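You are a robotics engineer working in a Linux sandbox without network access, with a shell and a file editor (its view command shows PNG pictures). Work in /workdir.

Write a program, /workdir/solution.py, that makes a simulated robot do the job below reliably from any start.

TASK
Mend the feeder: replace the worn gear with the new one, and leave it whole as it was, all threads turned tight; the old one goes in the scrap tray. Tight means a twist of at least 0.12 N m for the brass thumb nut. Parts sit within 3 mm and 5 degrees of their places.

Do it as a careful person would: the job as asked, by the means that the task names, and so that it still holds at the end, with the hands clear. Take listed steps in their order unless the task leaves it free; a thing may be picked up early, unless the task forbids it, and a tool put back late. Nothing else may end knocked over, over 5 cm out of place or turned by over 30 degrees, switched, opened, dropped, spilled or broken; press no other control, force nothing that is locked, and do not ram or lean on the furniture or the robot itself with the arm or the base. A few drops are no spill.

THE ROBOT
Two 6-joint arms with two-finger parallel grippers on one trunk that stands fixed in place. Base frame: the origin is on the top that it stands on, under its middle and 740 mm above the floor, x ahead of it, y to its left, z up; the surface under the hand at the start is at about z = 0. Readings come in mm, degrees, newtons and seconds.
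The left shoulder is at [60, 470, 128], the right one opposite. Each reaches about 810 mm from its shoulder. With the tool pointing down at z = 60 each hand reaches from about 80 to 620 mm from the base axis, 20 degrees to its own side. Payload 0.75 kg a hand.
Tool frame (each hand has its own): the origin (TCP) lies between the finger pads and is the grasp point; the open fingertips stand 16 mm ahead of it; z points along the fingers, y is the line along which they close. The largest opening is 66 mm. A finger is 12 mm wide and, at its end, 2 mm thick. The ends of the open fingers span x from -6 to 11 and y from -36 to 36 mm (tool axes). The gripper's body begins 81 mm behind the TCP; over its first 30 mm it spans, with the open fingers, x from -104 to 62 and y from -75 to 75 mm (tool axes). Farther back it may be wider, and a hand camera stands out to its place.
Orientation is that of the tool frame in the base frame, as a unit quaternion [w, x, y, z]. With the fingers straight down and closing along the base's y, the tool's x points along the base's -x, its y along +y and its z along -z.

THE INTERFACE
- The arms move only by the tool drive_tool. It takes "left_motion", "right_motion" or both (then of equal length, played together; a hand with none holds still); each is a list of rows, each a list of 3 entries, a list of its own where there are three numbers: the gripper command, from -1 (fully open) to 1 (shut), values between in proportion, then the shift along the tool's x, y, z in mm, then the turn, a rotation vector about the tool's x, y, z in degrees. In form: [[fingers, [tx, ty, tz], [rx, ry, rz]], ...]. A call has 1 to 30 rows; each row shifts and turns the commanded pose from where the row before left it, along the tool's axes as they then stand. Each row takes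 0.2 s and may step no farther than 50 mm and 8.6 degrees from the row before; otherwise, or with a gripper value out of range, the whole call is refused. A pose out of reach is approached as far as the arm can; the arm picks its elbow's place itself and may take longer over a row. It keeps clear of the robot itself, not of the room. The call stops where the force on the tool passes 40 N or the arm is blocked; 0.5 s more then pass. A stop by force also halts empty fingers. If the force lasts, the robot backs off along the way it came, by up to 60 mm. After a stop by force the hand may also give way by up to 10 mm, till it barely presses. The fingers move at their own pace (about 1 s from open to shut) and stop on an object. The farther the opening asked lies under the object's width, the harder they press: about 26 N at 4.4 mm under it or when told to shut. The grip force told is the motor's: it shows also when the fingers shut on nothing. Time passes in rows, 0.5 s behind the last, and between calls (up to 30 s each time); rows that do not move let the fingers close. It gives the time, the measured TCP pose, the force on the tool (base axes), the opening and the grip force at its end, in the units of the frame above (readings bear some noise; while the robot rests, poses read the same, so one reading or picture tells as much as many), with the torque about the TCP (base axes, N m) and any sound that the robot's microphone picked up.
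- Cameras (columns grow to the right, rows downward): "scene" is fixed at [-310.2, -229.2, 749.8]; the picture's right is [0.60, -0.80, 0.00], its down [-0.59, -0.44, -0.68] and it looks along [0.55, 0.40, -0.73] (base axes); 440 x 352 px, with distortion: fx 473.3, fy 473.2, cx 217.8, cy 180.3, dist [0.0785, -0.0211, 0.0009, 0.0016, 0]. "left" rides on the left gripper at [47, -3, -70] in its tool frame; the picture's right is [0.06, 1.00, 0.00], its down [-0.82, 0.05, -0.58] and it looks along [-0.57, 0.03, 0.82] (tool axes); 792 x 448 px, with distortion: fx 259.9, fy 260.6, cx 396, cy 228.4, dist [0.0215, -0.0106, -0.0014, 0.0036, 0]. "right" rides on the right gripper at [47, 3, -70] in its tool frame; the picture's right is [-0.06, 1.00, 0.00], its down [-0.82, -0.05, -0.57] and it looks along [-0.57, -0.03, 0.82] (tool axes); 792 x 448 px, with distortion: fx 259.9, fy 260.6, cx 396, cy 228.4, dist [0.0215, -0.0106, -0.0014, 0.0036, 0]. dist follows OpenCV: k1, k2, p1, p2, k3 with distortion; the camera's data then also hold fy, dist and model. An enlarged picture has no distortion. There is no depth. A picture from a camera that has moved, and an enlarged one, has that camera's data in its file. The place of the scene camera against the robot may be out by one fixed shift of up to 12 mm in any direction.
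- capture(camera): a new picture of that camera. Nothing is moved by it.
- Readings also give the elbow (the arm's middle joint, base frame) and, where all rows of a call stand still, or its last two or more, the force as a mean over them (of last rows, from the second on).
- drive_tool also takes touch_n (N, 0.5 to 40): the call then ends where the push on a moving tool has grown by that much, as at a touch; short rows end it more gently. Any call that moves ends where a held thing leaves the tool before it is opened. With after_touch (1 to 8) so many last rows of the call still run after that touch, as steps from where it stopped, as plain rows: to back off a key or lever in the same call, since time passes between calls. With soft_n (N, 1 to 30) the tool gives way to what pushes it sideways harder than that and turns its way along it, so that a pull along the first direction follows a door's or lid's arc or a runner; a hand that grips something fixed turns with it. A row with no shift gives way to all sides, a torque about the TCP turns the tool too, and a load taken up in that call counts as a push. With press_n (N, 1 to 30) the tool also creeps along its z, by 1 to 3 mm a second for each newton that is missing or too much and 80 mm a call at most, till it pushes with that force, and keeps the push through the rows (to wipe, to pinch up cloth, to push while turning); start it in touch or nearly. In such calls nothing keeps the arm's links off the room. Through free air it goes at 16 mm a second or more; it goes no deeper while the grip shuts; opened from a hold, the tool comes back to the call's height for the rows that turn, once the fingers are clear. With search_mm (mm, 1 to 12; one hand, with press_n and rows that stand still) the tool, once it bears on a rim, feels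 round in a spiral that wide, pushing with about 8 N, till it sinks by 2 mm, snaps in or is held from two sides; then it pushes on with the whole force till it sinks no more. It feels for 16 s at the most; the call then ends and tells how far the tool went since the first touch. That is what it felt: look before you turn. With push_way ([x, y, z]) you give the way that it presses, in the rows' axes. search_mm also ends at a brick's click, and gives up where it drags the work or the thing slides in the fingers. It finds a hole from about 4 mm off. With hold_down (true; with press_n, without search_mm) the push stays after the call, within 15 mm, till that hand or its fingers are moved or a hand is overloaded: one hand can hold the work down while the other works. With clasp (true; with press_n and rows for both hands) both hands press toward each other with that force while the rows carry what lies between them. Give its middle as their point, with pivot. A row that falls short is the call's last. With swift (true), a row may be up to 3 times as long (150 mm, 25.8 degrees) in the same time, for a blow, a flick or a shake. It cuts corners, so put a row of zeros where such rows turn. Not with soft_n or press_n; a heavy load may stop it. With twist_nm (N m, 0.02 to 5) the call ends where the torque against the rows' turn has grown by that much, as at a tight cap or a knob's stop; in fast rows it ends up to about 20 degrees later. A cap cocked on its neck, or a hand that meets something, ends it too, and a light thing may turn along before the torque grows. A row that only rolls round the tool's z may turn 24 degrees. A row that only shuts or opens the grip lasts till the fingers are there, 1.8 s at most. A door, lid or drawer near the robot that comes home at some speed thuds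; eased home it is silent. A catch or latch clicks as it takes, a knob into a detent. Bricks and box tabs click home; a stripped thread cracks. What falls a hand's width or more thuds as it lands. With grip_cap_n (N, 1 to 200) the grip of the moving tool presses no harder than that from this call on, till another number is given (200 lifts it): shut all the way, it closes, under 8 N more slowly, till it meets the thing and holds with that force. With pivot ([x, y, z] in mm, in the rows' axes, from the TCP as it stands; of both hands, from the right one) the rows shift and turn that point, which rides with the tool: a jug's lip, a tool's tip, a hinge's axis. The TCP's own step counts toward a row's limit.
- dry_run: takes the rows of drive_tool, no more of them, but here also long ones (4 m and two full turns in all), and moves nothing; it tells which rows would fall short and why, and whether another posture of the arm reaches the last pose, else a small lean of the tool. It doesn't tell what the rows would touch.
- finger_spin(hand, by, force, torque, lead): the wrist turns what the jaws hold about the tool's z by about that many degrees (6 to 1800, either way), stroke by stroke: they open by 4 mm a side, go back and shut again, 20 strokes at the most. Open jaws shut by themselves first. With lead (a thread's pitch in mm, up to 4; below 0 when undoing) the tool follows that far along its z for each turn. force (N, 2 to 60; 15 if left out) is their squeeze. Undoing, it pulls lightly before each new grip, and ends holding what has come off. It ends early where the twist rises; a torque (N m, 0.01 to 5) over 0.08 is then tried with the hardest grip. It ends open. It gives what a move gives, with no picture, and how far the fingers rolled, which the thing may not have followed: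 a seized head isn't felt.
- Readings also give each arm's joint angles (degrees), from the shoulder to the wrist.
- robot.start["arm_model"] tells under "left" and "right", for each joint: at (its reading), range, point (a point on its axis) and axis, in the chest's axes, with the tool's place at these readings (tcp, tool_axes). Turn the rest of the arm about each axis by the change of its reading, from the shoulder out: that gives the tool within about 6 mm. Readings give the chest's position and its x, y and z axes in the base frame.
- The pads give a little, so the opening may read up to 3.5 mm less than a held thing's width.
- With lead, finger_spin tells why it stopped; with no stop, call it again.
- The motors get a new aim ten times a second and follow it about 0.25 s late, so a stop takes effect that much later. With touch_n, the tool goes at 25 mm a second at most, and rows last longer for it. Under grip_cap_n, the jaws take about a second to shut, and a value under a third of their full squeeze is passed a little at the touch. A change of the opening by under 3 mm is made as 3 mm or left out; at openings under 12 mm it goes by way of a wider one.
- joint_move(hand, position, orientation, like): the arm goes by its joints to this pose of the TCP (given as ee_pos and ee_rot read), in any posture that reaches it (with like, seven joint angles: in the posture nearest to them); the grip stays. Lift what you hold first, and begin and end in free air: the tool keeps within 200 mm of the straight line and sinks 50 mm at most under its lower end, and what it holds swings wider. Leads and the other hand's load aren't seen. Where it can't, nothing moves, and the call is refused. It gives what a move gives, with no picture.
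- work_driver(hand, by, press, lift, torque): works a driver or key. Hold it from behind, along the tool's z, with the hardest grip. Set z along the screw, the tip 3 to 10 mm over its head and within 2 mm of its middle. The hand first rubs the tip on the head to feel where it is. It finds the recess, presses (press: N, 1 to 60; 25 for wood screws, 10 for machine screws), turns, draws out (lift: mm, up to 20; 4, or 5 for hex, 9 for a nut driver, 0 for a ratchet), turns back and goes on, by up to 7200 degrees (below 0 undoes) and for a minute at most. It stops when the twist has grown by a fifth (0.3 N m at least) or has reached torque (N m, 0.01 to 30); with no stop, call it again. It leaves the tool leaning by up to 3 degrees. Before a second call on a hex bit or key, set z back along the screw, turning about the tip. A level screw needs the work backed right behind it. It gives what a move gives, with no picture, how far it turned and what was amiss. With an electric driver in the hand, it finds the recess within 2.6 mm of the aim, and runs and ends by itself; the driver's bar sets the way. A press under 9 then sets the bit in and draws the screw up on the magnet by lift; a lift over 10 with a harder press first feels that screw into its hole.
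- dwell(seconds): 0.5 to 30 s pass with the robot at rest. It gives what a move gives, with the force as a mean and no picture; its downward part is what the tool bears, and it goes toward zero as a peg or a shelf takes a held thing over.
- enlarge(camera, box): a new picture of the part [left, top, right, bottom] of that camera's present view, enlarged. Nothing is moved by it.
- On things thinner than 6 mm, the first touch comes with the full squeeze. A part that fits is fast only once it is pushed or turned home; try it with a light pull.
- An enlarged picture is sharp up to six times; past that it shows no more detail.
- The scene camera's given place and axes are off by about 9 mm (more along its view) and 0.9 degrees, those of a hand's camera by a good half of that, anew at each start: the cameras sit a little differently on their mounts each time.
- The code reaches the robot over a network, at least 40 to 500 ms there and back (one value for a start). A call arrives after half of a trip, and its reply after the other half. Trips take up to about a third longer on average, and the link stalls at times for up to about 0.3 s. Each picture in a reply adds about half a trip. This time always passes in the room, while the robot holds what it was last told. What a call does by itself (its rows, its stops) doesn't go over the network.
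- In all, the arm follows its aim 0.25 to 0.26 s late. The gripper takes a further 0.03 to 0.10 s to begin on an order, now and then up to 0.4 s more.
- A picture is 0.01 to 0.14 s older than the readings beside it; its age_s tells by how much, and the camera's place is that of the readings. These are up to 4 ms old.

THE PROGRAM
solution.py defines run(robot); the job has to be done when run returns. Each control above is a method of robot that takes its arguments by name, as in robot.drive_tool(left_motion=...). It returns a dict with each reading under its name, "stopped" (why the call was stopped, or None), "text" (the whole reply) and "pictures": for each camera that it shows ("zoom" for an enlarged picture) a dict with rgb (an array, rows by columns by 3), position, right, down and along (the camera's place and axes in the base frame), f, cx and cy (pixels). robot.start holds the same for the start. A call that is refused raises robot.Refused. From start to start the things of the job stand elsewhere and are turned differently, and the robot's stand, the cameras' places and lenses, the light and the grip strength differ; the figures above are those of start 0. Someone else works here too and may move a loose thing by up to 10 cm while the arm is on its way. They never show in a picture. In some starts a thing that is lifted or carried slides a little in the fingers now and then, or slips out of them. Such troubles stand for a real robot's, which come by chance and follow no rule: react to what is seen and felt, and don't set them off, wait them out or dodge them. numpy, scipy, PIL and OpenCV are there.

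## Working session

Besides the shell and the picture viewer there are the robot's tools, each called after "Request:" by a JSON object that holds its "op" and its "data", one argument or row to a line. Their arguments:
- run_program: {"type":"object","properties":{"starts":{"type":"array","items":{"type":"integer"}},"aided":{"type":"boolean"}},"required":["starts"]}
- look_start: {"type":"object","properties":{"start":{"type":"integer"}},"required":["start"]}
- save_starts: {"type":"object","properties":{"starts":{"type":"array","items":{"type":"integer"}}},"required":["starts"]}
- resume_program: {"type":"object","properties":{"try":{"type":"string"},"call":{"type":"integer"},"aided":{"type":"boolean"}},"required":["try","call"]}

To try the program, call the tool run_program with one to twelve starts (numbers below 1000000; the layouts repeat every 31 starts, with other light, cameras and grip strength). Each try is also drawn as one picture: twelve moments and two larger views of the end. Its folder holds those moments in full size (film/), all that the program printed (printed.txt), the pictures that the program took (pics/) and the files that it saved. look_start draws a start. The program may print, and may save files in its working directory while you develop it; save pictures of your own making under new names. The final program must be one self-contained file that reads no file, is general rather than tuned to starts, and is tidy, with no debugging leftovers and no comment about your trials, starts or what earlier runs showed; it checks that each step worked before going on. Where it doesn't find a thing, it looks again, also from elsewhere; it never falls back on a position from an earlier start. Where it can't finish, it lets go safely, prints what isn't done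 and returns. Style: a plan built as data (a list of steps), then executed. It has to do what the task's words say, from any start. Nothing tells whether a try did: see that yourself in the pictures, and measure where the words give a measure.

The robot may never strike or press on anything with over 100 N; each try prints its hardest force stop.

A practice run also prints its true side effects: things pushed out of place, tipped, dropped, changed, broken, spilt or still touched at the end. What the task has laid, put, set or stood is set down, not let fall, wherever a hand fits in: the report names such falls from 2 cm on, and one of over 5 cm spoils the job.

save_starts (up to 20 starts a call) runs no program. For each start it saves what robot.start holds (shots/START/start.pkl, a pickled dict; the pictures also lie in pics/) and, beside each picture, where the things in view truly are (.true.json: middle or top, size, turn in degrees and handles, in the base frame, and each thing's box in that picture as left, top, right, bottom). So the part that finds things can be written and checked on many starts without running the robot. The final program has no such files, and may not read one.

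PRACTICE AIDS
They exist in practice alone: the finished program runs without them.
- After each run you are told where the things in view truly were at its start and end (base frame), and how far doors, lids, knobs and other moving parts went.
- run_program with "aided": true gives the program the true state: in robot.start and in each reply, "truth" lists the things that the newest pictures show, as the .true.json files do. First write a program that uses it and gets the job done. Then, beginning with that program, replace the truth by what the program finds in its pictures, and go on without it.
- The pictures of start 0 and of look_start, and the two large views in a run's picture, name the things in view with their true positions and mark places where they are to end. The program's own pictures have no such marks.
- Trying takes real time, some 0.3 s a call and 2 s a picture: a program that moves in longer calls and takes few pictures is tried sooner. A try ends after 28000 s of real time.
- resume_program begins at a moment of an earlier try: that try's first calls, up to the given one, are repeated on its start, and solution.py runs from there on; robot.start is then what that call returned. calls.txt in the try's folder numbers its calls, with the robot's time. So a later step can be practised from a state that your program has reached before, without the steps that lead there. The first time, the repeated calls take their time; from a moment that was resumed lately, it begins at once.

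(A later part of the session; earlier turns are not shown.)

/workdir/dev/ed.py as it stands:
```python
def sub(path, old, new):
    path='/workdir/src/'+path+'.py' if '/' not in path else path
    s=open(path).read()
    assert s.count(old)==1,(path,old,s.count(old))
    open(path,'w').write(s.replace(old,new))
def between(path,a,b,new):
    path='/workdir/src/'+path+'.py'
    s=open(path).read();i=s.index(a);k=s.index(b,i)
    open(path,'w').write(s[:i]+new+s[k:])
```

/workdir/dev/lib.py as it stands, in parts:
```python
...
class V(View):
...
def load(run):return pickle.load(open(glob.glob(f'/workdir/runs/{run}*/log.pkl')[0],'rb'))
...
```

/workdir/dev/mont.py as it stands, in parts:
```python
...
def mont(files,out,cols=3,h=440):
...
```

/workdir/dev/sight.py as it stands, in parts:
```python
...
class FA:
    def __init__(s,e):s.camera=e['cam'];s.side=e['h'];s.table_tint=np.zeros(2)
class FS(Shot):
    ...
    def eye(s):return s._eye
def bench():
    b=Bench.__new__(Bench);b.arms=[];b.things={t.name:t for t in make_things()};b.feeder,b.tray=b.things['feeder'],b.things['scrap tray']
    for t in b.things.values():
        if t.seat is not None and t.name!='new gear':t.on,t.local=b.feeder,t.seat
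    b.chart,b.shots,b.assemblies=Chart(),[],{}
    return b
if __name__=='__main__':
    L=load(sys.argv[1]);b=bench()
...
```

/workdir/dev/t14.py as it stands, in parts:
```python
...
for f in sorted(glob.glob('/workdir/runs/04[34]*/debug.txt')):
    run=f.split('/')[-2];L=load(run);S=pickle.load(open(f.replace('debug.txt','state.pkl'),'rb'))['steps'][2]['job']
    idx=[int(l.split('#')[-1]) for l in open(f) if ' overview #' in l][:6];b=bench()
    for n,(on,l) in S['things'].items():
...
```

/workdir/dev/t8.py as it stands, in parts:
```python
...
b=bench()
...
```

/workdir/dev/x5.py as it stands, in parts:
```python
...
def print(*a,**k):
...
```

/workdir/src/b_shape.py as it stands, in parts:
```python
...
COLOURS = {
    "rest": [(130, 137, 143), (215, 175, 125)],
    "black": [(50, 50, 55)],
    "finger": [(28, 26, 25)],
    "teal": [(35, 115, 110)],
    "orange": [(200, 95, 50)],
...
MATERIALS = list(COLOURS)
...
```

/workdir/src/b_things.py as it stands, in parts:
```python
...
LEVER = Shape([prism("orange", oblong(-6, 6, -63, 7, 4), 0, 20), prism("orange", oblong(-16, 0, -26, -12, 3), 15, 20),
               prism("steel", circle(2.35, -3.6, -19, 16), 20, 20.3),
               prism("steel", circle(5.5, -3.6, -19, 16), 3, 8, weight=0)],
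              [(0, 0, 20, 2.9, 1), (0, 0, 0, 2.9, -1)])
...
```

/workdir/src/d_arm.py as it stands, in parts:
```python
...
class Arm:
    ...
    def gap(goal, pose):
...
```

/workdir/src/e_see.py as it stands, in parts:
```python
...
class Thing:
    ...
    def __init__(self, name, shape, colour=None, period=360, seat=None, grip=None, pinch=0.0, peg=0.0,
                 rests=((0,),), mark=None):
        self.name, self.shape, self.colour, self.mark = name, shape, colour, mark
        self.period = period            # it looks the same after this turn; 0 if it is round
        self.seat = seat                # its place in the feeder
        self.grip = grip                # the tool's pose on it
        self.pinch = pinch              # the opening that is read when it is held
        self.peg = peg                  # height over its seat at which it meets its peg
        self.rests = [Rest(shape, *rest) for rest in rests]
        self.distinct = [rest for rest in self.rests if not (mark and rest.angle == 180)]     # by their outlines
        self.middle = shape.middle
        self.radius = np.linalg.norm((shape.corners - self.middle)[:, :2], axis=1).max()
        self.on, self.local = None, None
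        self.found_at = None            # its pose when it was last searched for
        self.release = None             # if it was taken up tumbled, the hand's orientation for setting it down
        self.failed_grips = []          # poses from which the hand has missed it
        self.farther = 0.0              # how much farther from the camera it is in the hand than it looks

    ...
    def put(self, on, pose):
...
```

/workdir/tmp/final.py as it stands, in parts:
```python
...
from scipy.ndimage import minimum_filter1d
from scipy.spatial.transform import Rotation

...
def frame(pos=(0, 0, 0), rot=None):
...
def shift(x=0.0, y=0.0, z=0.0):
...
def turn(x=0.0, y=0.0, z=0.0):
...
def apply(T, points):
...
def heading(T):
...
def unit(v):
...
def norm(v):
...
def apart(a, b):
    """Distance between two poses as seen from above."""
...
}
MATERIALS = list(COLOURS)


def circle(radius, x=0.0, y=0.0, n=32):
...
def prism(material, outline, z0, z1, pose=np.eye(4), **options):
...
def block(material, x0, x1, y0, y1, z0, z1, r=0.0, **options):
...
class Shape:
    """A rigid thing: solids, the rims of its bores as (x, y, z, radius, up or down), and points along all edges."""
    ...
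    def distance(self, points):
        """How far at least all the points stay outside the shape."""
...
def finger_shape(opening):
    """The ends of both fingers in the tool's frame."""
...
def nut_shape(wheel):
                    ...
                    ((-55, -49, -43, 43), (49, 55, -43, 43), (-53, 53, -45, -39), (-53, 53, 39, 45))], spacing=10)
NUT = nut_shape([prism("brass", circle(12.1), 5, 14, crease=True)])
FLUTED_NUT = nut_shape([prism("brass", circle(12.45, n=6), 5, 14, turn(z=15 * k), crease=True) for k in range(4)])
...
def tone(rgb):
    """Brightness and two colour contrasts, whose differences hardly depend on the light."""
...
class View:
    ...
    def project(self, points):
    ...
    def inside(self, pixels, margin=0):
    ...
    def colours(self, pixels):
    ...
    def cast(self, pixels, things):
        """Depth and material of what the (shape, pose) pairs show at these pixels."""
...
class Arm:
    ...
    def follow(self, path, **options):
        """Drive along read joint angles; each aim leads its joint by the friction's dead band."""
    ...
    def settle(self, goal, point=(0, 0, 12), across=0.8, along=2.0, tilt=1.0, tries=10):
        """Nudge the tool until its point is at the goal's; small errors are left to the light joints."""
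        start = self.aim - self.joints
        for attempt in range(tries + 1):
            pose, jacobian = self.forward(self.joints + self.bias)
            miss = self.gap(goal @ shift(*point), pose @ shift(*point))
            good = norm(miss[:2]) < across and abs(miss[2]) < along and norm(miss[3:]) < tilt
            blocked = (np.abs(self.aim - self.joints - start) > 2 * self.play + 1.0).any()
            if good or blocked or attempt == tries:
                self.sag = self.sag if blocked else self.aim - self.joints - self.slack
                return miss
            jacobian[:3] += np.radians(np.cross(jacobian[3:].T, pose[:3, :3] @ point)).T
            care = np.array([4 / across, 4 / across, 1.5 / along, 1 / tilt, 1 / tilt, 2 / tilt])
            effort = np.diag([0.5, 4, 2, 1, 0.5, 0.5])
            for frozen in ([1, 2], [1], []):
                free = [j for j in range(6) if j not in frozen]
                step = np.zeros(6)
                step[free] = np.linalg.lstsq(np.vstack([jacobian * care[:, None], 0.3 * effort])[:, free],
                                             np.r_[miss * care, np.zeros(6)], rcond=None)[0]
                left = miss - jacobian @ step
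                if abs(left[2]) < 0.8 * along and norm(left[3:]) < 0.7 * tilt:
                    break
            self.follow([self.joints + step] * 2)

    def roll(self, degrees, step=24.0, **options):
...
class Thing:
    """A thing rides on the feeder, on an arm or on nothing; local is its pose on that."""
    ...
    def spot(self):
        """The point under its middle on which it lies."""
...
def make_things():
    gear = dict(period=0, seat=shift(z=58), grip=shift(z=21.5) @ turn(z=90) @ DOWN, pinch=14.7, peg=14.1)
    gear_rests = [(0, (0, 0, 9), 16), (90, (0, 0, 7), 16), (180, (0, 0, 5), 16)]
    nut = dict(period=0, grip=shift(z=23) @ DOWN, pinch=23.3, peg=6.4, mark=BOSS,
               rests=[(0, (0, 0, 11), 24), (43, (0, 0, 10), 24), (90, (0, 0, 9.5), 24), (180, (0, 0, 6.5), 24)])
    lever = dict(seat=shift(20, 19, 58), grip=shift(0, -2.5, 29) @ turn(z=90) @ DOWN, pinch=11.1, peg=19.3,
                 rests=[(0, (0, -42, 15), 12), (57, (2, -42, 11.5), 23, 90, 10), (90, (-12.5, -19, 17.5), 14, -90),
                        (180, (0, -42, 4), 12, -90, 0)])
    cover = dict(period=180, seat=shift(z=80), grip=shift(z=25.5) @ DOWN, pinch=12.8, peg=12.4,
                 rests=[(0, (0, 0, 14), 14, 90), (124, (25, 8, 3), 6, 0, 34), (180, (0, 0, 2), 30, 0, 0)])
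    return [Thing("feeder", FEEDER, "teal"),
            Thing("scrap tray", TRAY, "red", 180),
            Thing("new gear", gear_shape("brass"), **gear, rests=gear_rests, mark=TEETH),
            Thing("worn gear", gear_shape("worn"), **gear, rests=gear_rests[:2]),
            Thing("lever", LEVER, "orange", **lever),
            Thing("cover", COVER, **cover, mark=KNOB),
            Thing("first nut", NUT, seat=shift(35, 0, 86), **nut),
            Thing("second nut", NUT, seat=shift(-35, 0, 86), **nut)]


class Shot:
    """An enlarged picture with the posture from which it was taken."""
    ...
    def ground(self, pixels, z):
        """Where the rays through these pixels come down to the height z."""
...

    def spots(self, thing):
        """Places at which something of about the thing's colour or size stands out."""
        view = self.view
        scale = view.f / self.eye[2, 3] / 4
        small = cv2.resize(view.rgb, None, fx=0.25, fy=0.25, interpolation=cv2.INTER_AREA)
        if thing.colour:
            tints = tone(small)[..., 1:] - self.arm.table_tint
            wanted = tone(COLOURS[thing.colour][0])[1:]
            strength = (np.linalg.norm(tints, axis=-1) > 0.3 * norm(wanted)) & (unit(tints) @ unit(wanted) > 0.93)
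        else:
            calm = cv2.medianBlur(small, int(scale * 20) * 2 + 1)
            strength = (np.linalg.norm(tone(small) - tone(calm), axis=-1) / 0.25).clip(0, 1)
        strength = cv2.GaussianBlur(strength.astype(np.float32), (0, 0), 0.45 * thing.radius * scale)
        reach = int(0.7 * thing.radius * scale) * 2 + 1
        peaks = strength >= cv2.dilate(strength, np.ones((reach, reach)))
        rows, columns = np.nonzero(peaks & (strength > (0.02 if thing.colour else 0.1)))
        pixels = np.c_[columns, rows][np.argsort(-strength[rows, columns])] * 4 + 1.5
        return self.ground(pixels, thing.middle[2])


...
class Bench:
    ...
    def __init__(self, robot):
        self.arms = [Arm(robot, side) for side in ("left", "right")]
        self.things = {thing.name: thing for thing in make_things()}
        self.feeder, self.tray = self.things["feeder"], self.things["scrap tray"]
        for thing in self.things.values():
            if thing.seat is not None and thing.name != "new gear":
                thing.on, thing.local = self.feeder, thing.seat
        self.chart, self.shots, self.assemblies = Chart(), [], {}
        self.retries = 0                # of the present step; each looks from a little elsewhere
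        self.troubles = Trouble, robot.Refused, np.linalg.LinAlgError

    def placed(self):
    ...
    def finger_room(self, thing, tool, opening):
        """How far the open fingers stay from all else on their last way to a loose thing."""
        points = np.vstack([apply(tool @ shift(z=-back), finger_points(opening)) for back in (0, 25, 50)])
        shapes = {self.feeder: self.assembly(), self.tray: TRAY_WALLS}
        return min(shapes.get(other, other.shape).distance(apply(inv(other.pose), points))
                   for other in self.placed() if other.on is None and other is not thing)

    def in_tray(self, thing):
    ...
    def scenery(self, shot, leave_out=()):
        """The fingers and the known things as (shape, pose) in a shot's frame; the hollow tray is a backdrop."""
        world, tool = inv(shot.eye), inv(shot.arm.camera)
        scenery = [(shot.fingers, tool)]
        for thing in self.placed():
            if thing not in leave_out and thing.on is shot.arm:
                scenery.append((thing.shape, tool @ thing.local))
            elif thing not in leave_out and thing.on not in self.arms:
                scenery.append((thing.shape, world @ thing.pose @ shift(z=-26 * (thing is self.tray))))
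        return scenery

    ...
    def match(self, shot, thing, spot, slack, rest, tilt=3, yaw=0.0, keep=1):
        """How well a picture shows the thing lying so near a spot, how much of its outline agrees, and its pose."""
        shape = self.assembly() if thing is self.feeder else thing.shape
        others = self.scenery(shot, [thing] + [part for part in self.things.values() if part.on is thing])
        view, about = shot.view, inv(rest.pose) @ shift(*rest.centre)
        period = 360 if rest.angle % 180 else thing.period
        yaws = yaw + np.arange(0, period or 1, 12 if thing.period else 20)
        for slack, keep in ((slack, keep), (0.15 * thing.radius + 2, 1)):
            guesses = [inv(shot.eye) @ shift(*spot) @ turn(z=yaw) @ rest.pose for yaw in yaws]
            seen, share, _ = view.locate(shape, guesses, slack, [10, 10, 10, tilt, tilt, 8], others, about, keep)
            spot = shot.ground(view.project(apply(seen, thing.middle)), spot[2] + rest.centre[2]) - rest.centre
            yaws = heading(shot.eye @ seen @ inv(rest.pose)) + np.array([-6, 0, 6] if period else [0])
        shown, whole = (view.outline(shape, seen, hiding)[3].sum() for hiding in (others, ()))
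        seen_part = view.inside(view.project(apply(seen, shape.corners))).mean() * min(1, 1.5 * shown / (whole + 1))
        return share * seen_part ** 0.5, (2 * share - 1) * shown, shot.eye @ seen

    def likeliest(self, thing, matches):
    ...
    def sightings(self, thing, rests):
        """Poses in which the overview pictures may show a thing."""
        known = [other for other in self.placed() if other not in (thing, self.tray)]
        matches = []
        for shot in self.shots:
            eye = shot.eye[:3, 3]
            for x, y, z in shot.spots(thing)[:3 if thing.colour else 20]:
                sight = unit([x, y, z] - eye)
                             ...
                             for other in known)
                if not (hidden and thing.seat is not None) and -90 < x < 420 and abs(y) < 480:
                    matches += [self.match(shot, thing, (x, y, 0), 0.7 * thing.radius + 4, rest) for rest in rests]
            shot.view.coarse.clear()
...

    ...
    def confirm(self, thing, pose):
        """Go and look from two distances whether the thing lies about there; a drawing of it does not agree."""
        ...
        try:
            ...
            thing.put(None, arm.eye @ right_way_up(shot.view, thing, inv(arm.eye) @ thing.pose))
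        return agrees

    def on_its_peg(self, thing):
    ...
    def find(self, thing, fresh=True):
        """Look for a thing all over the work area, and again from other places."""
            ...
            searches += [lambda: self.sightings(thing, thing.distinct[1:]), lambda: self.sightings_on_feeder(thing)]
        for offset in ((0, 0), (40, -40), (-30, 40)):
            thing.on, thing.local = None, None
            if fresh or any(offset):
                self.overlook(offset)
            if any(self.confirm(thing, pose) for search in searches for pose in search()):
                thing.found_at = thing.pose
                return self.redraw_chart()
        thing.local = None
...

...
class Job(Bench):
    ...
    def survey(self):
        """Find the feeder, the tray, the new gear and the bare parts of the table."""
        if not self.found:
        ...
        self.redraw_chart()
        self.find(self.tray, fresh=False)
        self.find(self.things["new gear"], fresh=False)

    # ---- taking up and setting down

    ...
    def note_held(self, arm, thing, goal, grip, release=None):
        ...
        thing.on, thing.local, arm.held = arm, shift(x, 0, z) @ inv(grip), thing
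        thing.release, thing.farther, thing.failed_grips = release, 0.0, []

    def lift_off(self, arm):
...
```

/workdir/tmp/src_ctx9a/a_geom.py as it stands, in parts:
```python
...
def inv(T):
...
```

View /workdir/tmp/m.png

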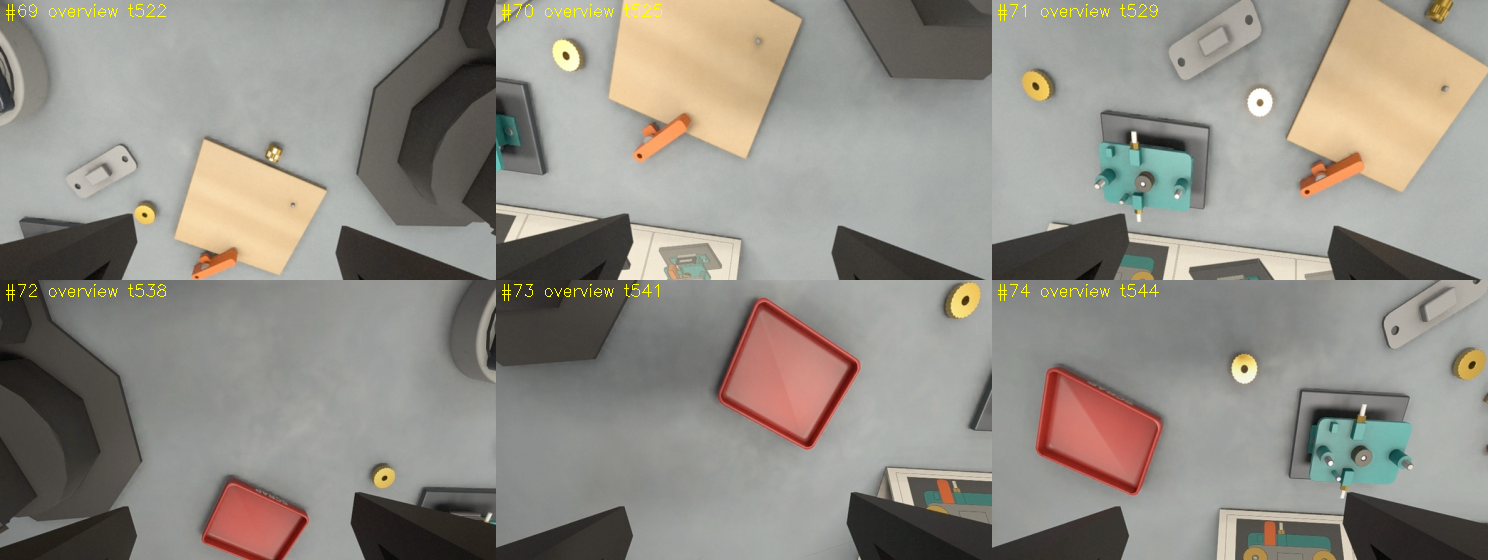

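```bash
cd /workdir; ls shots | head -50 | tr '\n' ' '; f=$(grep -l "spares board" shots/*/pics/*true.json | head -1); python3 - "$f" <<'E'
import json,sys
d=json.load(open(sys.argv[1]))
for t in (d if isinstance(d,list) else d.get('things',d.get('truth',[]))):
    if 'board' in t['name'] or 'new' in t['name']:print(t)
E
cat dev/lib.py | head -40; awk '$1>=2290 && $1<=2400' runs/045_start85/debug.txt | grep -v "    lower\|    pull\|overview\|TEXT stops so far: [0-9], the hardest at [0-9]* N$" | cut -c1-250 | tail -22
```

```text
0 1 10 11 12 13 14 15 16 17 18 19 2 20 21 22 23 24 25 26 27 28 29 3 30 31 32 33 34 35 4 5 6 7 8 9 {'name': 'new gear', 'centre': [195.0, 219.0, 7.0], 'size': [16.0, 16.0, 14.0], 'yaw': -144.0, 'tilt': 0, 'foot_top_z': [0.0, 14.0]}
{'name': 'spares board', 'centre': [77.0, 272.0, 8.0], 'size': [150.0, 130.0, 15.0], 'yaw': -100.0, 'tilt': 0, 'foot_top_z': [0.0, 15.0]}
import glob,pickle,sys,json,time
sys.path.insert(0,'/workdir/dev')
for f in sorted(glob.glob('/workdir/src/[a-z]_*.py')): exec(compile(open(f).read(),f,'exec'))
from mont import mont
np.set_printoptions(precision=2,suppress=True,linewidth=200)
def draw(v,things,scale=2,gamma=0.7,hide=(),crop=True):
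    im=(255*(v.rgb/255.)**gamma).astype(np.uint8)[:,:,::-1]
    im=cv2.resize(im,None,fx=scale,fy=scale,interpolation=cv2.INTER_CUBIC);allp=[]
    for i,(s,T) in enumerate(things):
        p,n,st,w,k=v.outline(s,T,[t for j,t in enumerate(things) if j!=i]+list(hide))
        if len(p)==0:continue
        px=v.project(apply(T,p));o,c=v.find_edges(px,n,st,2.5);allp.append(px)
        for q,oo,cc in zip(px,o,c):
            col=(0,255,0) if cc>.3 and abs(oo)<1.5 else (255,0,255)
            cv2.circle(im,tuple(np.round(((q+.5)*scale-.5)*4).astype(int)),4,col,-1,cv2.LINE_AA,2)
    if crop and allp:
        a=np.vstack(allp);lo=np.maximum(0,(a.min(0)-25)*scale).astype(int);hi=((a.max(0)+25)*scale).astype(int)
        im=im[lo[1]:hi[1],lo[0]:hi[0]]
    return im
def ortho(v,T,z,ext=(-60,60,-50,50),s=8):
    xs=np.arange(ext[0],ext[1],1/s);ys=np.arange(ext[3],ext[2],-1/s)
    X,Y=np.meshgrid(xs,ys);px=v.project(apply(T,np.stack([X,Y,X*0+z],-1))).astype(np.float32)
    im=cv2.remap(v.rgb,px[...,0],px[...,1],cv2.INTER_CUBIC)
    im=(255*(im/255.)**0.7).astype(np.uint8)[:,:,::-1].copy()
    for x in range(int(np.ceil(ext[0]/5))*5,ext[1],5):
        for y in range(int(np.ceil(ext[2]/5))*5,ext[3],5):
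            cv2.circle(im,(int((x-ext[0])*s),int((ext[3]-y)*s)),1 if (x%10 or y%10) else 2,(255,0,255),-1)
        if x%10==0:cv2.putText(im,str(x),(int((x-ext[0])*s)-8,12),0,.4,(0,255,255),1)
    for y in range(int(np.ceil(ext[2]/10))*10,ext[3],10):cv2.putText(im,str(y),(0,int((ext[3]-y)*s)+4),0,.4,(0,255,255),1)
    return im
class V(View):
    def __init__(s,e):
        s.rgb=cv2.imdecode(e['rgb'],1);s.coarse={};s.f=e['f'];s.centre=e['c'];s.size=np.array(s.rgb.shape[1::-1]);s.smooth=cv2.GaussianBlur(s.rgb.astype(np.float32),(0,0),0.9)
def load(run):return pickle.load(open(glob.glob(f'/workdir/runs/{run}*/log.pkl')[0],'rb'))
def sheet(ims,cols,h,out='/workdir/tmp/m.png'):
    fs=[]
    for i,im in enumerate(ims):cv2.imwrite(f'/workdir/tmp/d{i}.png',im);fs.append(f'/workdir/tmp/d{i}.png')
    mont(fs,out,cols,h)
2294   identify lever [   0.24    0.17    0.54    0.39    0.35    0.35    0.36    0.38  -89.39 -124.92    9.52  -39.55  -55.47  -58.63  -54.12  -46.7 ] [297.72 -57.99   5.55] 57.03 #295
2304   feeder 25 0.99 [-0.32 -0.11 -0.12 -0.01  0.05  0.03] at [205.11  10.38  -0.13] #296
2339   sighting lever 0.85 [237.72 174.98  12.55] 34.56 178.68
2339   sighting lever 0.77 [168.66 318.63   2.27] -110.86 89.81
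2339   sighting lever 0.77 [ 87.49 278.6    5.66] 161.70 57.12
2339   sighting lever 0.67 [302.23 -52.79   4.22] 175.03 56.96
2339   sighting lever 0.61 [ -70.02 -321.87    7.13] 0.44 57.15
2354   identify lever [  0.43   0.43   0.42   0.42   0.42   0.42   0.8    0.8  -26.19 -26.19 -32.94 -32.94 -26.88 -26.88 114.96 114.96] [230.56 175.44  23.97] 178.46 #303
2354   lever 3 0.80 [ 0.07 -0.35 -1.33  0.18 -0.06  0.05] at [230.02 176.12  26.07] #304
2358   lever 10 0.69 [-0.59 -0.26 -0.28  0.04 -0.07  0.42] at [229.39 176.    26.35] #305
2358   grip cost 228.34 slant 0.00 rest 180 to 128.00 room 57.05
2363   lever 25 0.67 [ 1.25  1.29 -0.22  0.16 -0.03 -0.51] at [231.16 175.65  26.57] #306
2366   lever 6 0.53 [-0.22  2.2   3.87  0.01 -0.21 -0.87] at [232.23 173.74  22.68] #307
2370   take lever [-0.16  0.62  1.37 -0.07 -0.01 -0.14] 4.40
2371   opening 11.20
2375   place lever 45.94 (array([252., 444.]), np.float64(180.0))
2382   room 17.58 #308
2394   down lever [252.56 445.48  -4.45] 127.64
```

```bash
cd /workdir; cat > dev/t15.py <<'E'
from sight import *
out={k:[] for k in('lever','feeder','scrap tray','wood')};b=bench()
for f in sorted(glob.glob('/workdir/runs/04[1345]*/debug.txt')):
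    run=f.split('/')[-2];L=load(run);St=pickle.load(open(f.replace('debug.txt','state.pkl'),'rb'))['steps']
    if 2 not in St:continue
    S=St[2]['job'];res={k:[] for k in out}
    for e in L:
        if e['tag'] in out and e['T'] is not None and len(res[e['tag']])<4:
            th=b.things[e['tag']];v=V(e);tint=S['arms'][e['h']=='right']['table_tint']
            c=v.project(apply(e['T'],th.shape.corners));lo,hi=c.min(0),c.max(0)
            px=np.stack(np.meshgrid(*np.linspace(lo,hi,24).T),-1).reshape(-1,2);px=px[v.inside(px)]
            m=v.cast(px,[(th.shape,e['T']),(finger_shape(round(e['w'])),inv(e['cam']))])[1]==MATERIALS.index(th.colour)
            if m.sum()<10:continue
            t=tone(v.colours(px[m][None]))[0,:,1:]-tint;w=tone(COLOURS[th.colour][0])[1:]
            res[e['tag']].append(np.r_[np.percentile(t@w/(w@w),[25,50]),np.median(unit(t)@unit(w))])
    for e in L[:8]:
        if e['tag']=='overview':
            v=V(e);t=tone(v.smooth[::4,::4]).reshape(-1,3)[:,1:]-S['arms'][e['h']=='right']['table_tint'];w=tone(COLOURS['wood'][0])[1:];o=tone(COLOURS['orange'][0])[1:]
            m=(unit(t)@unit(w)>0.9)&(np.linalg.norm(t,axis=1)>0.12)
            if m.mean()>0.08:res['wood'].append(np.r_[np.median(t[m]@w/(w@w)),np.median(t[m]@o/(o@o)),np.median(unit(t[m])@unit(o))])
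    for k in out:
        if res[k]:out[k].append(np.median(res[k],0))
for k,v in out.items():print(k,len(v));print(np.percentile(v,[0,10,50,90,100],axis=0).T)
E
cd dev; python3 t15.py
```

```text
lever 39
[[0.06 0.76 0.89 1.08 1.14]
 [0.09 0.83 1.   1.19 1.25]
 [0.98 0.99 0.99 1.   1.  ]]
feeder 39
[[-0.26 -0.09 -0.08 -0.06 -0.05]
 [-0.24 -0.06 -0.05 -0.04 -0.04]
 [-0.86 -0.59 -0.42 -0.3  -0.27]]
scrap tray 39
[[0.53 0.55 0.58 0.63 0.82]
 [0.63 0.64 0.69 0.73 0.9 ]
 [1.   1.   1.   1.   1.  ]]
wood 39
[[0.62 0.77 0.87 0.96 0.97]
 [0.26 0.33 0.36 0.39 0.4 ]
 [0.96 0.96 0.97 1.   1.  ]]
```

```bash
cd /workdir; PYTHONPATH=dev python3 - <<'E'
from ed import *
sub('b_things','''NUT = nut_shape([prism("brass", circle(12.1)''','''BOARD = Shape([block("wood", -75, 75, -65, 65, 0, 9)], spacing=3)
NUT = nut_shape([prism("brass", circle(12.1)''')
sub('c_view' if False else 'b_shape','''MATERIALS = list(COLOURS)
''','''MATERIALS = list(COLOURS)
PALEST = {"teal": 0.3, "red": 0.3, "wood": 0.4, "orange": 0.55}       # the least share of its tint that a colour shows
''')
sub('e_see','''            Thing("new gear", gear''','''            Thing("spares board", BOARD, "wood", 180),
            Thing("new gear", gear''')
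sub('e_see','''    def spots(self, thing):''','''    def coloured(self, rgb, thing):
        """Which of these colours are the thing's."""
        tints, wanted = tone(rgb)[..., 1:] - self.arm.table_tint, tone(COLOURS[thing.colour][0])[1:]
        return (tints @ wanted > PALEST[thing.colour] * wanted @ wanted) & (unit(tints) @ unit(wanted) > 0.93)

    def colour_share(self, thing, shape, seen, others):
        """How much of what should show the thing's colour does so."""
        corners = self.view.project(apply(seen, shape.corners))
        pixels = np.stack(np.meshgrid(*np.linspace(corners.min(0), corners.max(0), 24).T), -1).reshape(-1, 2)
        own = self.view.cast(pixels, [(shape, seen), *others])[1] == MATERIALS.index(thing.colour)
        own &= self.view.inside(pixels)
        return (own & self.coloured(self.view.colours(pixels[None])[0], thing)).sum() / max(1, own.sum())

    def spots(self, thing):''')
sub('e_see','''            tints = tone(small)[..., 1:] - self.arm.table_tint
            wanted = tone(COLOURS[thing.colour][0])[1:]
            strength = (np.linalg.norm(tints, axis=-1) > 0.3 * norm(wanted)) & (unit(tints) @ unit(wanted) > 0.93)
''','''            strength = self.coloured(small, thing)
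''')
sub('e_see','''        return self.ground(pixels, thing.middle[2])
''','''        return [(x, y, z) for x, y, z in self.ground(pixels, thing.middle[2]) if -90 < x < 420 and abs(y) < 480]
''')
sub('f_bench','''                if not (hidden and thing.seat is not None) and -90 < x < 420 and abs(y) < 480:''','''                if not (hidden and thing.seat is not None):''')
sub('f_bench','''        self.feeder, self.tray = self.things["feeder"], self.things["scrap tray"]
''','''        self.feeder, self.tray, self.board = (self.things[name] for name in ("feeder", "scrap tray", "spares board"))
''')
sub('f_bench','''        return min(shapes.get(other, other.shape).distance(apply(inv(other.pose), points))
                   for other in self.placed() if other.on is None and other is not thing)
''','''        harmless = (thing, self.board) if thing.spot[2] > 5 else (thing,)
        return min(shapes.get(other, other.shape).distance(apply(inv(other.pose), points))
                   for other in self.placed() if other.on is None and other not in harmless)
''')
sub('f_bench','''        """The fingers and the known things as (shape, pose) in a shot's frame; the hollow tray is a backdrop."""''','''        """The fingers and what may hide a thing as (shape, pose) in a shot's frame; the hollow tray is a backdrop."""''')
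sub('f_bench','''            elif thing not in leave_out and thing.on not in self.arms:''','''            elif thing not in (*leave_out, self.board) and thing.on not in self.arms:''')
sub('f_bench','''        return share * seen_part ** 0.5, (2 * share - 1) * shown, shot.eye @ seen
''','''        if thing.colour:
            share *= min(1, shot.colour_share(thing, shape, seen, others) / 0.6)
        return share * seen_part ** 0.5, (2 * share - 1) * shown, shot.eye @ seen
''')
sub('f_bench','''if other not in (thing, self.tray)]''','''if other not in (thing, self.tray, self.board)]''')
sub('f_bench','''        for offset in ((0, 0), (40, -40), (-30, 40)):
            thing.on, thing.local = None, None
''','''        was = np.eye(4) if thing.local is None else thing.pose
        for offset in ((0, 0), (40, -40), (-30, 40)):
            thing.on, thing.local = None, None
''')
sub('f_bench','''                thing.found_at = thing.pose
''','''                if thing.period == 180 and (inv(was) @ thing.pose)[0, 0] < 0:
                    thing.local = thing.pose @ turn(z=180)
                thing.found_at = thing.pose
''')
sub('g_job','''        self.find(self.tray, fresh=False)
''','''        self.find(self.tray, fresh=False)
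        if not any(self.confirm(self.board, pose) for pose in self.sightings(self.board, self.board.rests)):
            self.board.local = None
''')
sub('g_job','''        """Find the feeder, the tray, the new gear and the bare parts of the table."""''','''        """Find the feeder, the tray, the board if there is one, the new gear and the bare parts of the table."""''')
sub('d_arm','''            self.follow([self.joints + step] * 2)
''','''            if self.follow([self.joints + step] * 2):
                return self.gap(goal @ shift(*point), self.pose @ shift(*point))
''')
E
grep -n "self.things.values()\|self.placed()" src/*.py; sed -i 's/b.feeder,b.tray=b.things\[.feeder.\],b.things\[.scrap tray.\]/b.feeder,b.tray,b.board=b.things["feeder"],b.things["scrap tray"],b.things["spares board"]/' dev/sight.py
cat > dev/t16.py <<'E'
from sight import *
from multiprocessing import Pool
def one(f):
    run=f.split('/')[-2];L=load(run);St=pickle.load(open(f.replace('debug.txt','state.pkl'),'rb'))['steps']
    if 2 not in St:return run
    S=St[2]['job'];b=bench();out=run
    idx=[int(l.split('#')[-1]) for l in open(f) if ' overview #' in l][:6]
    for i in idx:
        sh=FS(L[i]);sh.arm.table_tint=S['arms'][L[i]['h']=='right']['table_tint'];b.shots.append(sh)
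    sc=[];cs=[];orig=Shot.colour_share
    b.likeliest=lambda thing,m:sorted(m,key=lambda m:-m[0])
    for th in (b.feeder,b.tray,b.board):
        t=time.time();m=b.sightings(th,th.rests[:1])
        if not m:out+=' NONE';continue
        out+=' | %.2f (%d) %s %d %.0fs'%(m[0][0],len(m),m[0][2][:3,3].round(),heading(m[0][2]),time.time()-t)
        if th is not b.board:
            th.local=S['things'][th.name][1];out+=' d%.0f'%apart(th.local,m[0][2])
    return out
if __name__=='__main__':
    cv2.setNumThreads(1)
    for r in Pool(4).imap(one,sorted(glob.glob('/workdir/runs/04[145]*/debug.txt'))):print(r,flush=True)
E
nproc; cd dev; OMP_NUM_THREADS=1 OPENBLAS_NUM_THREADS=1 timeout 570 python3 t16.py
```

```text
src/f_bench.py:19:        for thing in self.things.values():
src/f_bench.py:27:        return [t for t in self.things.values() if t.local is not None and (t.on is not self.feeder or self.found)]
src/f_bench.py:62:                   for other in self.placed() if other.on is None and other not in harmless)
src/f_bench.py:151:        parts = tuple(thing for thing in self.things.values() if thing.on is self.feeder)
src/f_bench.py:160:        for thing in self.placed():
src/f_bench.py:169:        parts = [thing for thing in self.things.values() if thing.on is self.feeder]
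src/f_bench.py:255:        others = self.scenery(shot, [thing] + [part for part in self.things.values() if part.on is thing])
src/f_bench.py:281:        known = [other for other in self.placed() if other not in (thing, self.tray, self.board)]
src/f_bench.py:378:        for thing in (thing for thing in self.placed() if thing.on is None):
src/f_bench.py:385:                 for other in self.placed() if other.on is None]
2
041_start54 | 0.89 (5) [232.  19.  -2.] -94 12s d34 | 0.91 (3) [ 210. -255.   -3.] 58 1s d31 | 1.00 (9) [146. 227.  -4.] 71 2s
041_start59 | 0.94 (5) [133.  -7.  -6.] 124 13s d25 | 1.00 (2) [ 22. 213.  -4.] 76 1s d20 | 1.00 (14) [ 134. -255.   -4.] 73 3s
041_start62 | 0.91 (8) [155.  60.  -9.] -132 18s d28 | 1.00 (4) [ 170. -120.   -3.] 93 1s d29 | 0.70 (12) [ 89. 264.  -7.] 79 3s
041_start63 | 0.83 (10) [149.  -8.  -4.] -106 26s d18 | 0.99 (5) [  27. -181.   -2.] 73 2s d19 | 1.00 (12) [ 99. 235.  -2.] 119 3s
041_start64 | 0.96 (6) [167.   4.  -5.] -58 14s d16 | 1.00 (4) [ 196. -268.   -4.] 102 1s d32 | 0.95 (13) [103. 243.  -3.] 120 3s
041_start65 | 0.89 (8) [206.  43.  -6.] -56 18s d8 | 1.00 (4) [ 128. -121.   -3.] 111 1s d5 | 0.96 (8) [157. 244. -12.] 60 3s
041_start66 | 0.90 (9) [187.  52.  -9.] -89 22s d13 | 0.94 (4) [ 129. -118.   -5.] 109 1s d14 | 1.00 (11) [ 53. 225.  -5.] 82 4s
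041_start67 | 0.83 (7) [162.   4.  -6.] -60 18s d21 | 1.00 (5) [ 142. -205.    3.] 105 1s d24 | 0.86 (11) [147. 244.  -2.] 79 2s
041_start68 | 0.85 (8) [204.  44.  -9.] -165 21s d25 | 1.00 (4) [ 125. -154.    3.] 106 1s d22 | 0.77 (11) [144. 285.  -1.] 156 3s
041_start69 | 0.96 (5) [149.  -5.  -2.] 102 13s d7 | 0.92 (2) [ 52. 200.   0.] 61 0s d10 | 0.62 (14) [  95. -253.   -0.] 22 3s
041_start70 | 0.93 (5) [173. -27.  -1.] 133 13s d7 | 0.94 (2) [ 19. 151.   2.] 113 1s d13 | 1.00 (13) [  42. -232.   -2.] 64 3s
041_start71 | 0.87 (4) [143.  44.  -1.] 49 9s d4 | 0.82 (6) [ 71. 186.   0.] 0 1s d14 | 0.70 (9) [ 106. -178.    3.] 13 2s
044_start72 | 0.84 (6) [212.  39.  -4.] -108 14s d10 | 0.87 (5) [ 111. -128.   -1.] 94 2s d15 | 0.96 (11) [ 78. 262.  -6.] 98 3s
044_start73 | 0.93 (6) [152.  55.  -9.] -23 14s d5 | 1.00 (4) [ 143. -144.   -2.] 87 1s d20 | 0.96 (8) [130. 276.  -6.] 106 2s
044_start74 | 0.79 (8) [199.  44.  -7.] -64 18s d11 | 0.89 (5) [ 203. -125.    4.] 111 2s d54 | 0.77 (11) [142. 285.  -0.] 142 4s
044_start75 | 0.88 (10) [128. -53.  -6.] -16 21s d12 | 0.95 (4) [ 154. -260.   -2.] 78 1s d19 | 0.86 (13) [123. 206.   0.] 24 3s
044_start76 | 0.93 (4) [240.  40.  -2.] -78 12s d10 | 1.00 (4) [ 142. -151.   -3.] 125 1s d4 | 0.95 (8) [184. 234.  -2.] 111 2s
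044_start77 | 0.95 (4) [135.  27.  -2.] 64 14s d22 | 0.65 (1) [-28. 180.   1.] 10 0s d53 | 0.70 (14) [  35. -179.   -1.] 154 3s
044_start78 | 0.77 (7) [153. -69.  -1.] -129 17s d25 | 0.96 (3) [ 165. -254.    3.] 73 1s d32 | 0.96 (10) [160. 214.   0.] 98 3s
044_start79 | 0.96 (5) [185. -68.   2.] 120 13s d25 | 0.87 (4) [111. 158.  -1.] 58 1s d29 | 0.87 (12) [ 169. -279.   -2.] 98 3s
044_start80 | 0.88 (4) [210. 121. -10.] -149 11s d22 | 0.96 (4) [ 205. -142.   -6.] 95 1s d27 | 0.87 (8) [180. 320.  -4.] 116 2s
044_start81 | 0.90 (9) [151. -49.   4.] -88 20s d17 | 1.00 (3) [ 201. -230.   -2.] 96 1s d20 | 0.71 (9) [ 98. 221.  -0.] 167 3s
044_start82 | 0.18 (8) [173.  25.   0.] -79 16s d7 | 0.87 (4) [ 106. -155.    3.] 117 1s d34 | 0.97 (9) [196. 254.  -5.] 72 3s
044_start83 | 0.82 (6) [183.  25.  -1.] -123 13s d3 | 0.94 (4) [ 200. -129.    1.] 88 1s d6 | 0.91 (7) [ 89. 173.  -0.] 14 2s
045_start75 | 0.91 (9) [128. -53.  -6.] -16 20s d11 | 0.95 (4) [ 154. -260.   -2.] 78 1s d18 | 0.86 (13) [123. 206.  -0.] 24 3s
045_start84 | 0.94 (5) [117.   7.  -3.] 98 16s d2 | 0.65 (2) [  3. 154.   1.] 155 1s d10 | 0.87 (13) [  40. -233.   -3.] 57 3s
045_start85 | 0.89 (5) [214.  -4.   2.] -91 14s d30 | 0.91 (3) [ 211. -256.   -2.] 58 1s d33 | 1.00 (7) [146. 227.  -4.] 71 2s
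045_start86 | 0.94 (4) [129.   3.  -1.] 54 11s d27 | 0.88 (2) [  4. 189.   0.] 74 1s d14 | 0.99 (12) [  87. -189.   -2.] 103 3s
045_start87 | 0.92 (4) [147. -37.  -2.] 117 10s d17 | 0.92 (3) [ 70. 162.  -3.] 108 1s d22 | 1.00 (12) [ 110. -228.   -1.] 74 4s
045_start88 | 0.91 (4) [152.  41.  -4.] 113 14s d20 | 0.46 (1) [-20. 193.   2.] 156 0s d22 | 0.70 (11) [   8. -143.    1.] 9 3s
045_start90 | 0.95 (5) [135.  -8.  -6.] 123 15s d24 | 1.00 (2) [ 24. 212.  -4.] 75 1s d19 | 1.00 (14) [ 134. -255.   -4.] 73 3s
045_start91 | 0.88 (7) [219. 134.  -7.] -103 16s d13 | 1.00 (5) [182. -74.  -1.] 102 1s d20 | 0.52 (8) [207. 350.   1.] 22 2s
045_start92 | 0.79 (6) [212. -89. -12.] -108 15s d35 | 0.94 (3) [ 141. -251.    1.] 122 1s d28 | 0.96 (12) [135. 191.   0.] 107 3s
045_start93 | 0.90 (8) [155.  60.  -8.] -132 17s d28 | 1.00 (4) [ 171. -119.   -2.] 93 1s d28 | 0.71 (11) [-105. -343.   -5.] 0 3s
045_start94 | 0.92 (10) [149.  -8.  -4.] -106 20s d17 | 1.00 (3) [  27. -180.   -3.] 73 0s d19 | 1.00 (11) [ 97. 234.  -2.] 119 1s
045_start95 | 0.97 (5) [166.   3.  -5.] -58 13s d16 | 0.99 (4) [ 197. -268.   -4.] 102 1s d33 | 0.96 (12) [103. 243.  -4.] 120 2s
```

```bash
cd /workdir; PYTHONPATH=dev python3 - <<'E'
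from ed import *
sub('b_things','''BOARD = Shape([block("wood", -75, 75, -65, 65, 0, 9)], spacing=3)
''','''BOARD_HEIGHT = 9.0
''')
sub('e_see','''            Thing("spares board", BOARD, "wood", 180),
''','')
sub('f_bench','''        self.feeder, self.tray, self.board = (self.things[name] for name in ("feeder", "scrap tray", "spares board"))
''','''        self.feeder, self.tray = self.things["feeder"], self.things["scrap tray"]
''')
sub('f_bench','''        harmless = (thing, self.board) if thing.spot[2] > 5 else (thing,)
        return min(shapes.get(other, other.shape).distance(apply(inv(other.pose), points))
                   for other in self.placed() if other.on is None and other not in harmless)
''','''        gaps = [shapes.get(other, other.shape).distance(apply(inv(other.pose), points))
                for other in self.placed() if other.on is None and other is not thing]
        return min(*gaps, cdist(points, apply(thing.pose, thing.board)).min(initial=np.inf))
''')
sub('a_geom','''from scipy.spatial.transform''','''from scipy.spatial.distance import cdist
from scipy.spatial.transform''')
sub('f_bench','''        """The fingers and what may hide a thing as (shape, pose) in a shot's frame; the hollow tray is a backdrop."""''','''        """The fingers and the known things as (shape, pose) in a shot's frame; the hollow tray is a backdrop."""''')
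sub('f_bench','''            elif thing not in (*leave_out, self.board) and thing.on not in self.arms:''','''            elif thing not in leave_out and thing.on not in self.arms:''')
sub('f_bench','''        if thing.colour:
            share *= min(1, shot.colour_share(thing, shape, seen, others) / 0.6)
''','''        if shape is LEVER:                      # its slim outline may fit along any straight edge
            share *= min(1, shot.colour_share(thing, seen, others) / 0.6)
''')
sub('f_bench','''if other not in (thing, self.tray, self.board)]''','''if other not in (thing, self.tray)]''')
sub('g_job','''        if not any(self.confirm(self.board, pose) for pose in self.sightings(self.board, self.board.rests)):
            self.board.local = None
''','')
sub('g_job','''the tray, the board if there is one, the new gear''','''the tray, the new gear''')
between('e_see','''    def coloured(self''','''    def spots(self''','''    def coloured(self, rgb, colour):
        """Which of these values show a colour."""
        tints, wanted = tone(rgb)[..., 1:] - self.arm.table_tint, tone(COLOURS[colour][0])[1:]
        return (tints @ wanted > PALEST[colour] * wanted @ wanted) & (unit(tints) @ unit(wanted) > 0.92)

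    def colour_share(self, thing, seen, others):
        """How much of what should show the thing's colour does so."""
        view = self.view
        corners = view.project(apply(seen, thing.shape.corners))
        pixels = np.stack(np.meshgrid(*np.linspace(corners.min(0), corners.max(0), 24).T), -1).reshape(-1, 2)
        own = view.inside(pixels) & (view.cast(pixels, [(thing.shape, seen), *others])[1] == MATERIALS.index(thing.colour))
        return (own & self.coloured(view.colours(pixels[None])[0], thing.colour)).sum() / max(1, own.sum())

    def board_beside(self, thing):
        """Points of the spares board's top near a thing that lies on the table, in the thing's frame."""
        x, y = np.meshgrid(*[np.arange(-45, 46, 2.0)] * 2)
        points = thing.spot + np.stack([x, y, 0 * x + BOARD_HEIGHT], -1)
        pixels = self.view.project(apply(inv(self.eye), points))
        own = np.isfinite(self.view.cast(pixels.reshape(-1, 2), [(thing.shape, inv(self.eye) @ thing.pose)])[0])
        wood = self.coloured(self.view.colours(pixels), "wood") & self.view.inside(pixels) & ~own.reshape(x.shape)
        broad = cv2.morphologyEx(wood.astype(np.uint8), cv2.MORPH_OPEN, np.ones((5, 5))) > 0
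        return apply(inv(thing.pose), points[broad & (thing.spot[2] < BOARD_HEIGHT / 2)])

''')
sub('e_see','self.coloured(small, thing)','self.coloured(small, thing.colour)')
sub('e_see','''        self.failed_grips = [] ''','''        self.board = np.zeros((0, 3))   # points of the spares board beside it
        self.failed_grips = [] ''')
sub('f_bench','''        return agrees
''','''        thing.board = shot.board_beside(thing)
        return agrees
''')
sub('g_job','''        thing.release, thing.farther, thing.failed_grips = release, 0.0, []
''','''        thing.release, thing.farther, thing.failed_grips, thing.board = release, 0.0, [], np.zeros((0, 3))
''')
E
grep -n "def spots" -B2 -A3 src/e_see.py; sed -i 's/b.feeder,b.tray,b.board=.*/b.feeder,b.tray=b.things["feeder"],b.things["scrap tray"]/' dev/sight.py
cat > dev/t17.py <<'E'
from sight import *
ims=[];b=bench()
for f in sorted(glob.glob('/workdir/runs/04[45]*/debug.txt')):
    run=f.split('/')[-2];S=pickle.load(open(f.replace('debug.txt','state.pkl'),'rb'))['steps'][2]['job']
    idx=[int(l.split('#')[-1]) for l in open(f) if ' new gear 10 ' in l or 'lever 10 ' in l];L=load(run)
    for i in idx:
        e=L[i];sh=FS(e);sh.arm.table_tint=S['arms'][e['h']=='right']['table_tint'];th=b.things[e['tag']];th.put(None,sh.eye@e['T'])
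        p=sh.board_beside(th);print(run[4:],i,'z%.1f'%th.spot[2],len(p),end=' | ')
        if th.spot[2]<4.5:
            im=sh.view.rgb[...,::-1].copy()
            for q in sh.view.project(apply(e['T'],p)):cv2.circle(im,tuple(q.round().astype(int)),2,(255,0,0),-1)
            ims.append(im)
mont(ims[:16],'/workdir/tmp/m.png',4,200)
# teal
L=load('044_start82');S=pickle.load(open('/workdir/runs/044_start82/state.pkl','rb'))['steps'][2]['job']
for e in L[:8]:
    if e['tag']=='overview':
        t=tone(V(e).smooth[::2,::2]).reshape(-1,3)[:,1:]-S['arms'][e['h']=='right']['table_tint'];w=tone(COLOURS['teal'][0])[1:];m=t[:,0]<-0.15
        if m.sum()>200:print('\n',w,m.sum(),np.percentile(t[m],[10,50,90],axis=0).tolist())
E
cd dev; python3 t17.py
```

```text
164-        return apply(inv(thing.pose), points[broad & (thing.spot[2] < BOARD_HEIGHT / 2)])
165-
166:    def spots(self, thing):
167-        """Places at which something of about the thing's colour or size stands out."""
168-        view = self.view
169-        scale = view.f / self.eye[2, 3] / 4
start72 15 z9.3 0 | start73 15 z7.2 0 | start74 15 z11.4 0 | start75 15 z12.4 0 | start75 125 z3.0 0 | start75 131 z0.6 0 | start76 15 z9.3 0 | start77 15 z9.2 0 | start77 121 z8.6 0 | start78 15 z10.4 0 | start79 15 z9.9 0 | start80 15 z8.6 0 | start81 15 z8.0 0 | start81 89 z9.6 0 | start82 15 z9.2 0 | start83 16 z1.0 0 | start75 15 z11.2 0 | start84 15 z9.5 0 | start85 15 z-0.2 312 | start85 116 z84.3 0 | start85 184 z7.1 0 | start85 199 z1.4 0 | start85 205 z1.3 0 | start85 305 z6.1 0 | start85 311 z1.8 0 | start85 317 z1.0 0 | start86 15 z9.2 0 | start87 15 z9.7 0 | start88 15 z10.0 0 | start90 15 z9.0 0 | start91 15 z10.1 0 | start92 15 z8.6 0 | start93 15 z0.9 0 | start94 15 z10.0 0 | start95 15 z12.0 0 | 
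 [-0.97  0.04] 2808 [[-0.6519857597351074, 0.050156030654907244], [-0.5512060832977295, 0.07462740898132326], [-0.22782346725463853, 0.08863049507141116]]

 [-0.97  0.04] 1121 [[-0.85490891456604, 0.015858898162841813], [-0.6164705467224121, 0.02913690567016603], [-0.3483614635467529, 0.04999805450439455]]

 [-0.97  0.04] 1434 [[-0.8623897981643677, 0.01623230934143068], [-0.5355004978179931, 0.03907896041870119], [-0.2027790260314941, 0.08832431793212893]]

 [-0.97  0.04] 1473 [[-0.333533878326416, 0.025730953216552752], [-0.25445386886596677, 0.03856349945068361], [-0.1956364822387695, 0.05678955078125002]]

 [-0.97  0.04] 746 [[-0.7824537277221679, -0.0010821723937988106], [-0.5707506656646728, 0.029051551818847672], [-0.2705575942993164, 0.054581651687622086]]

 [-0.97  0.04] 2784 [[-0.588413667678833, 0.03757878303527833], [-0.3871659755706787, 0.051009426116943375], [-0.21696324348449705, 0.07690249443054202]]
```

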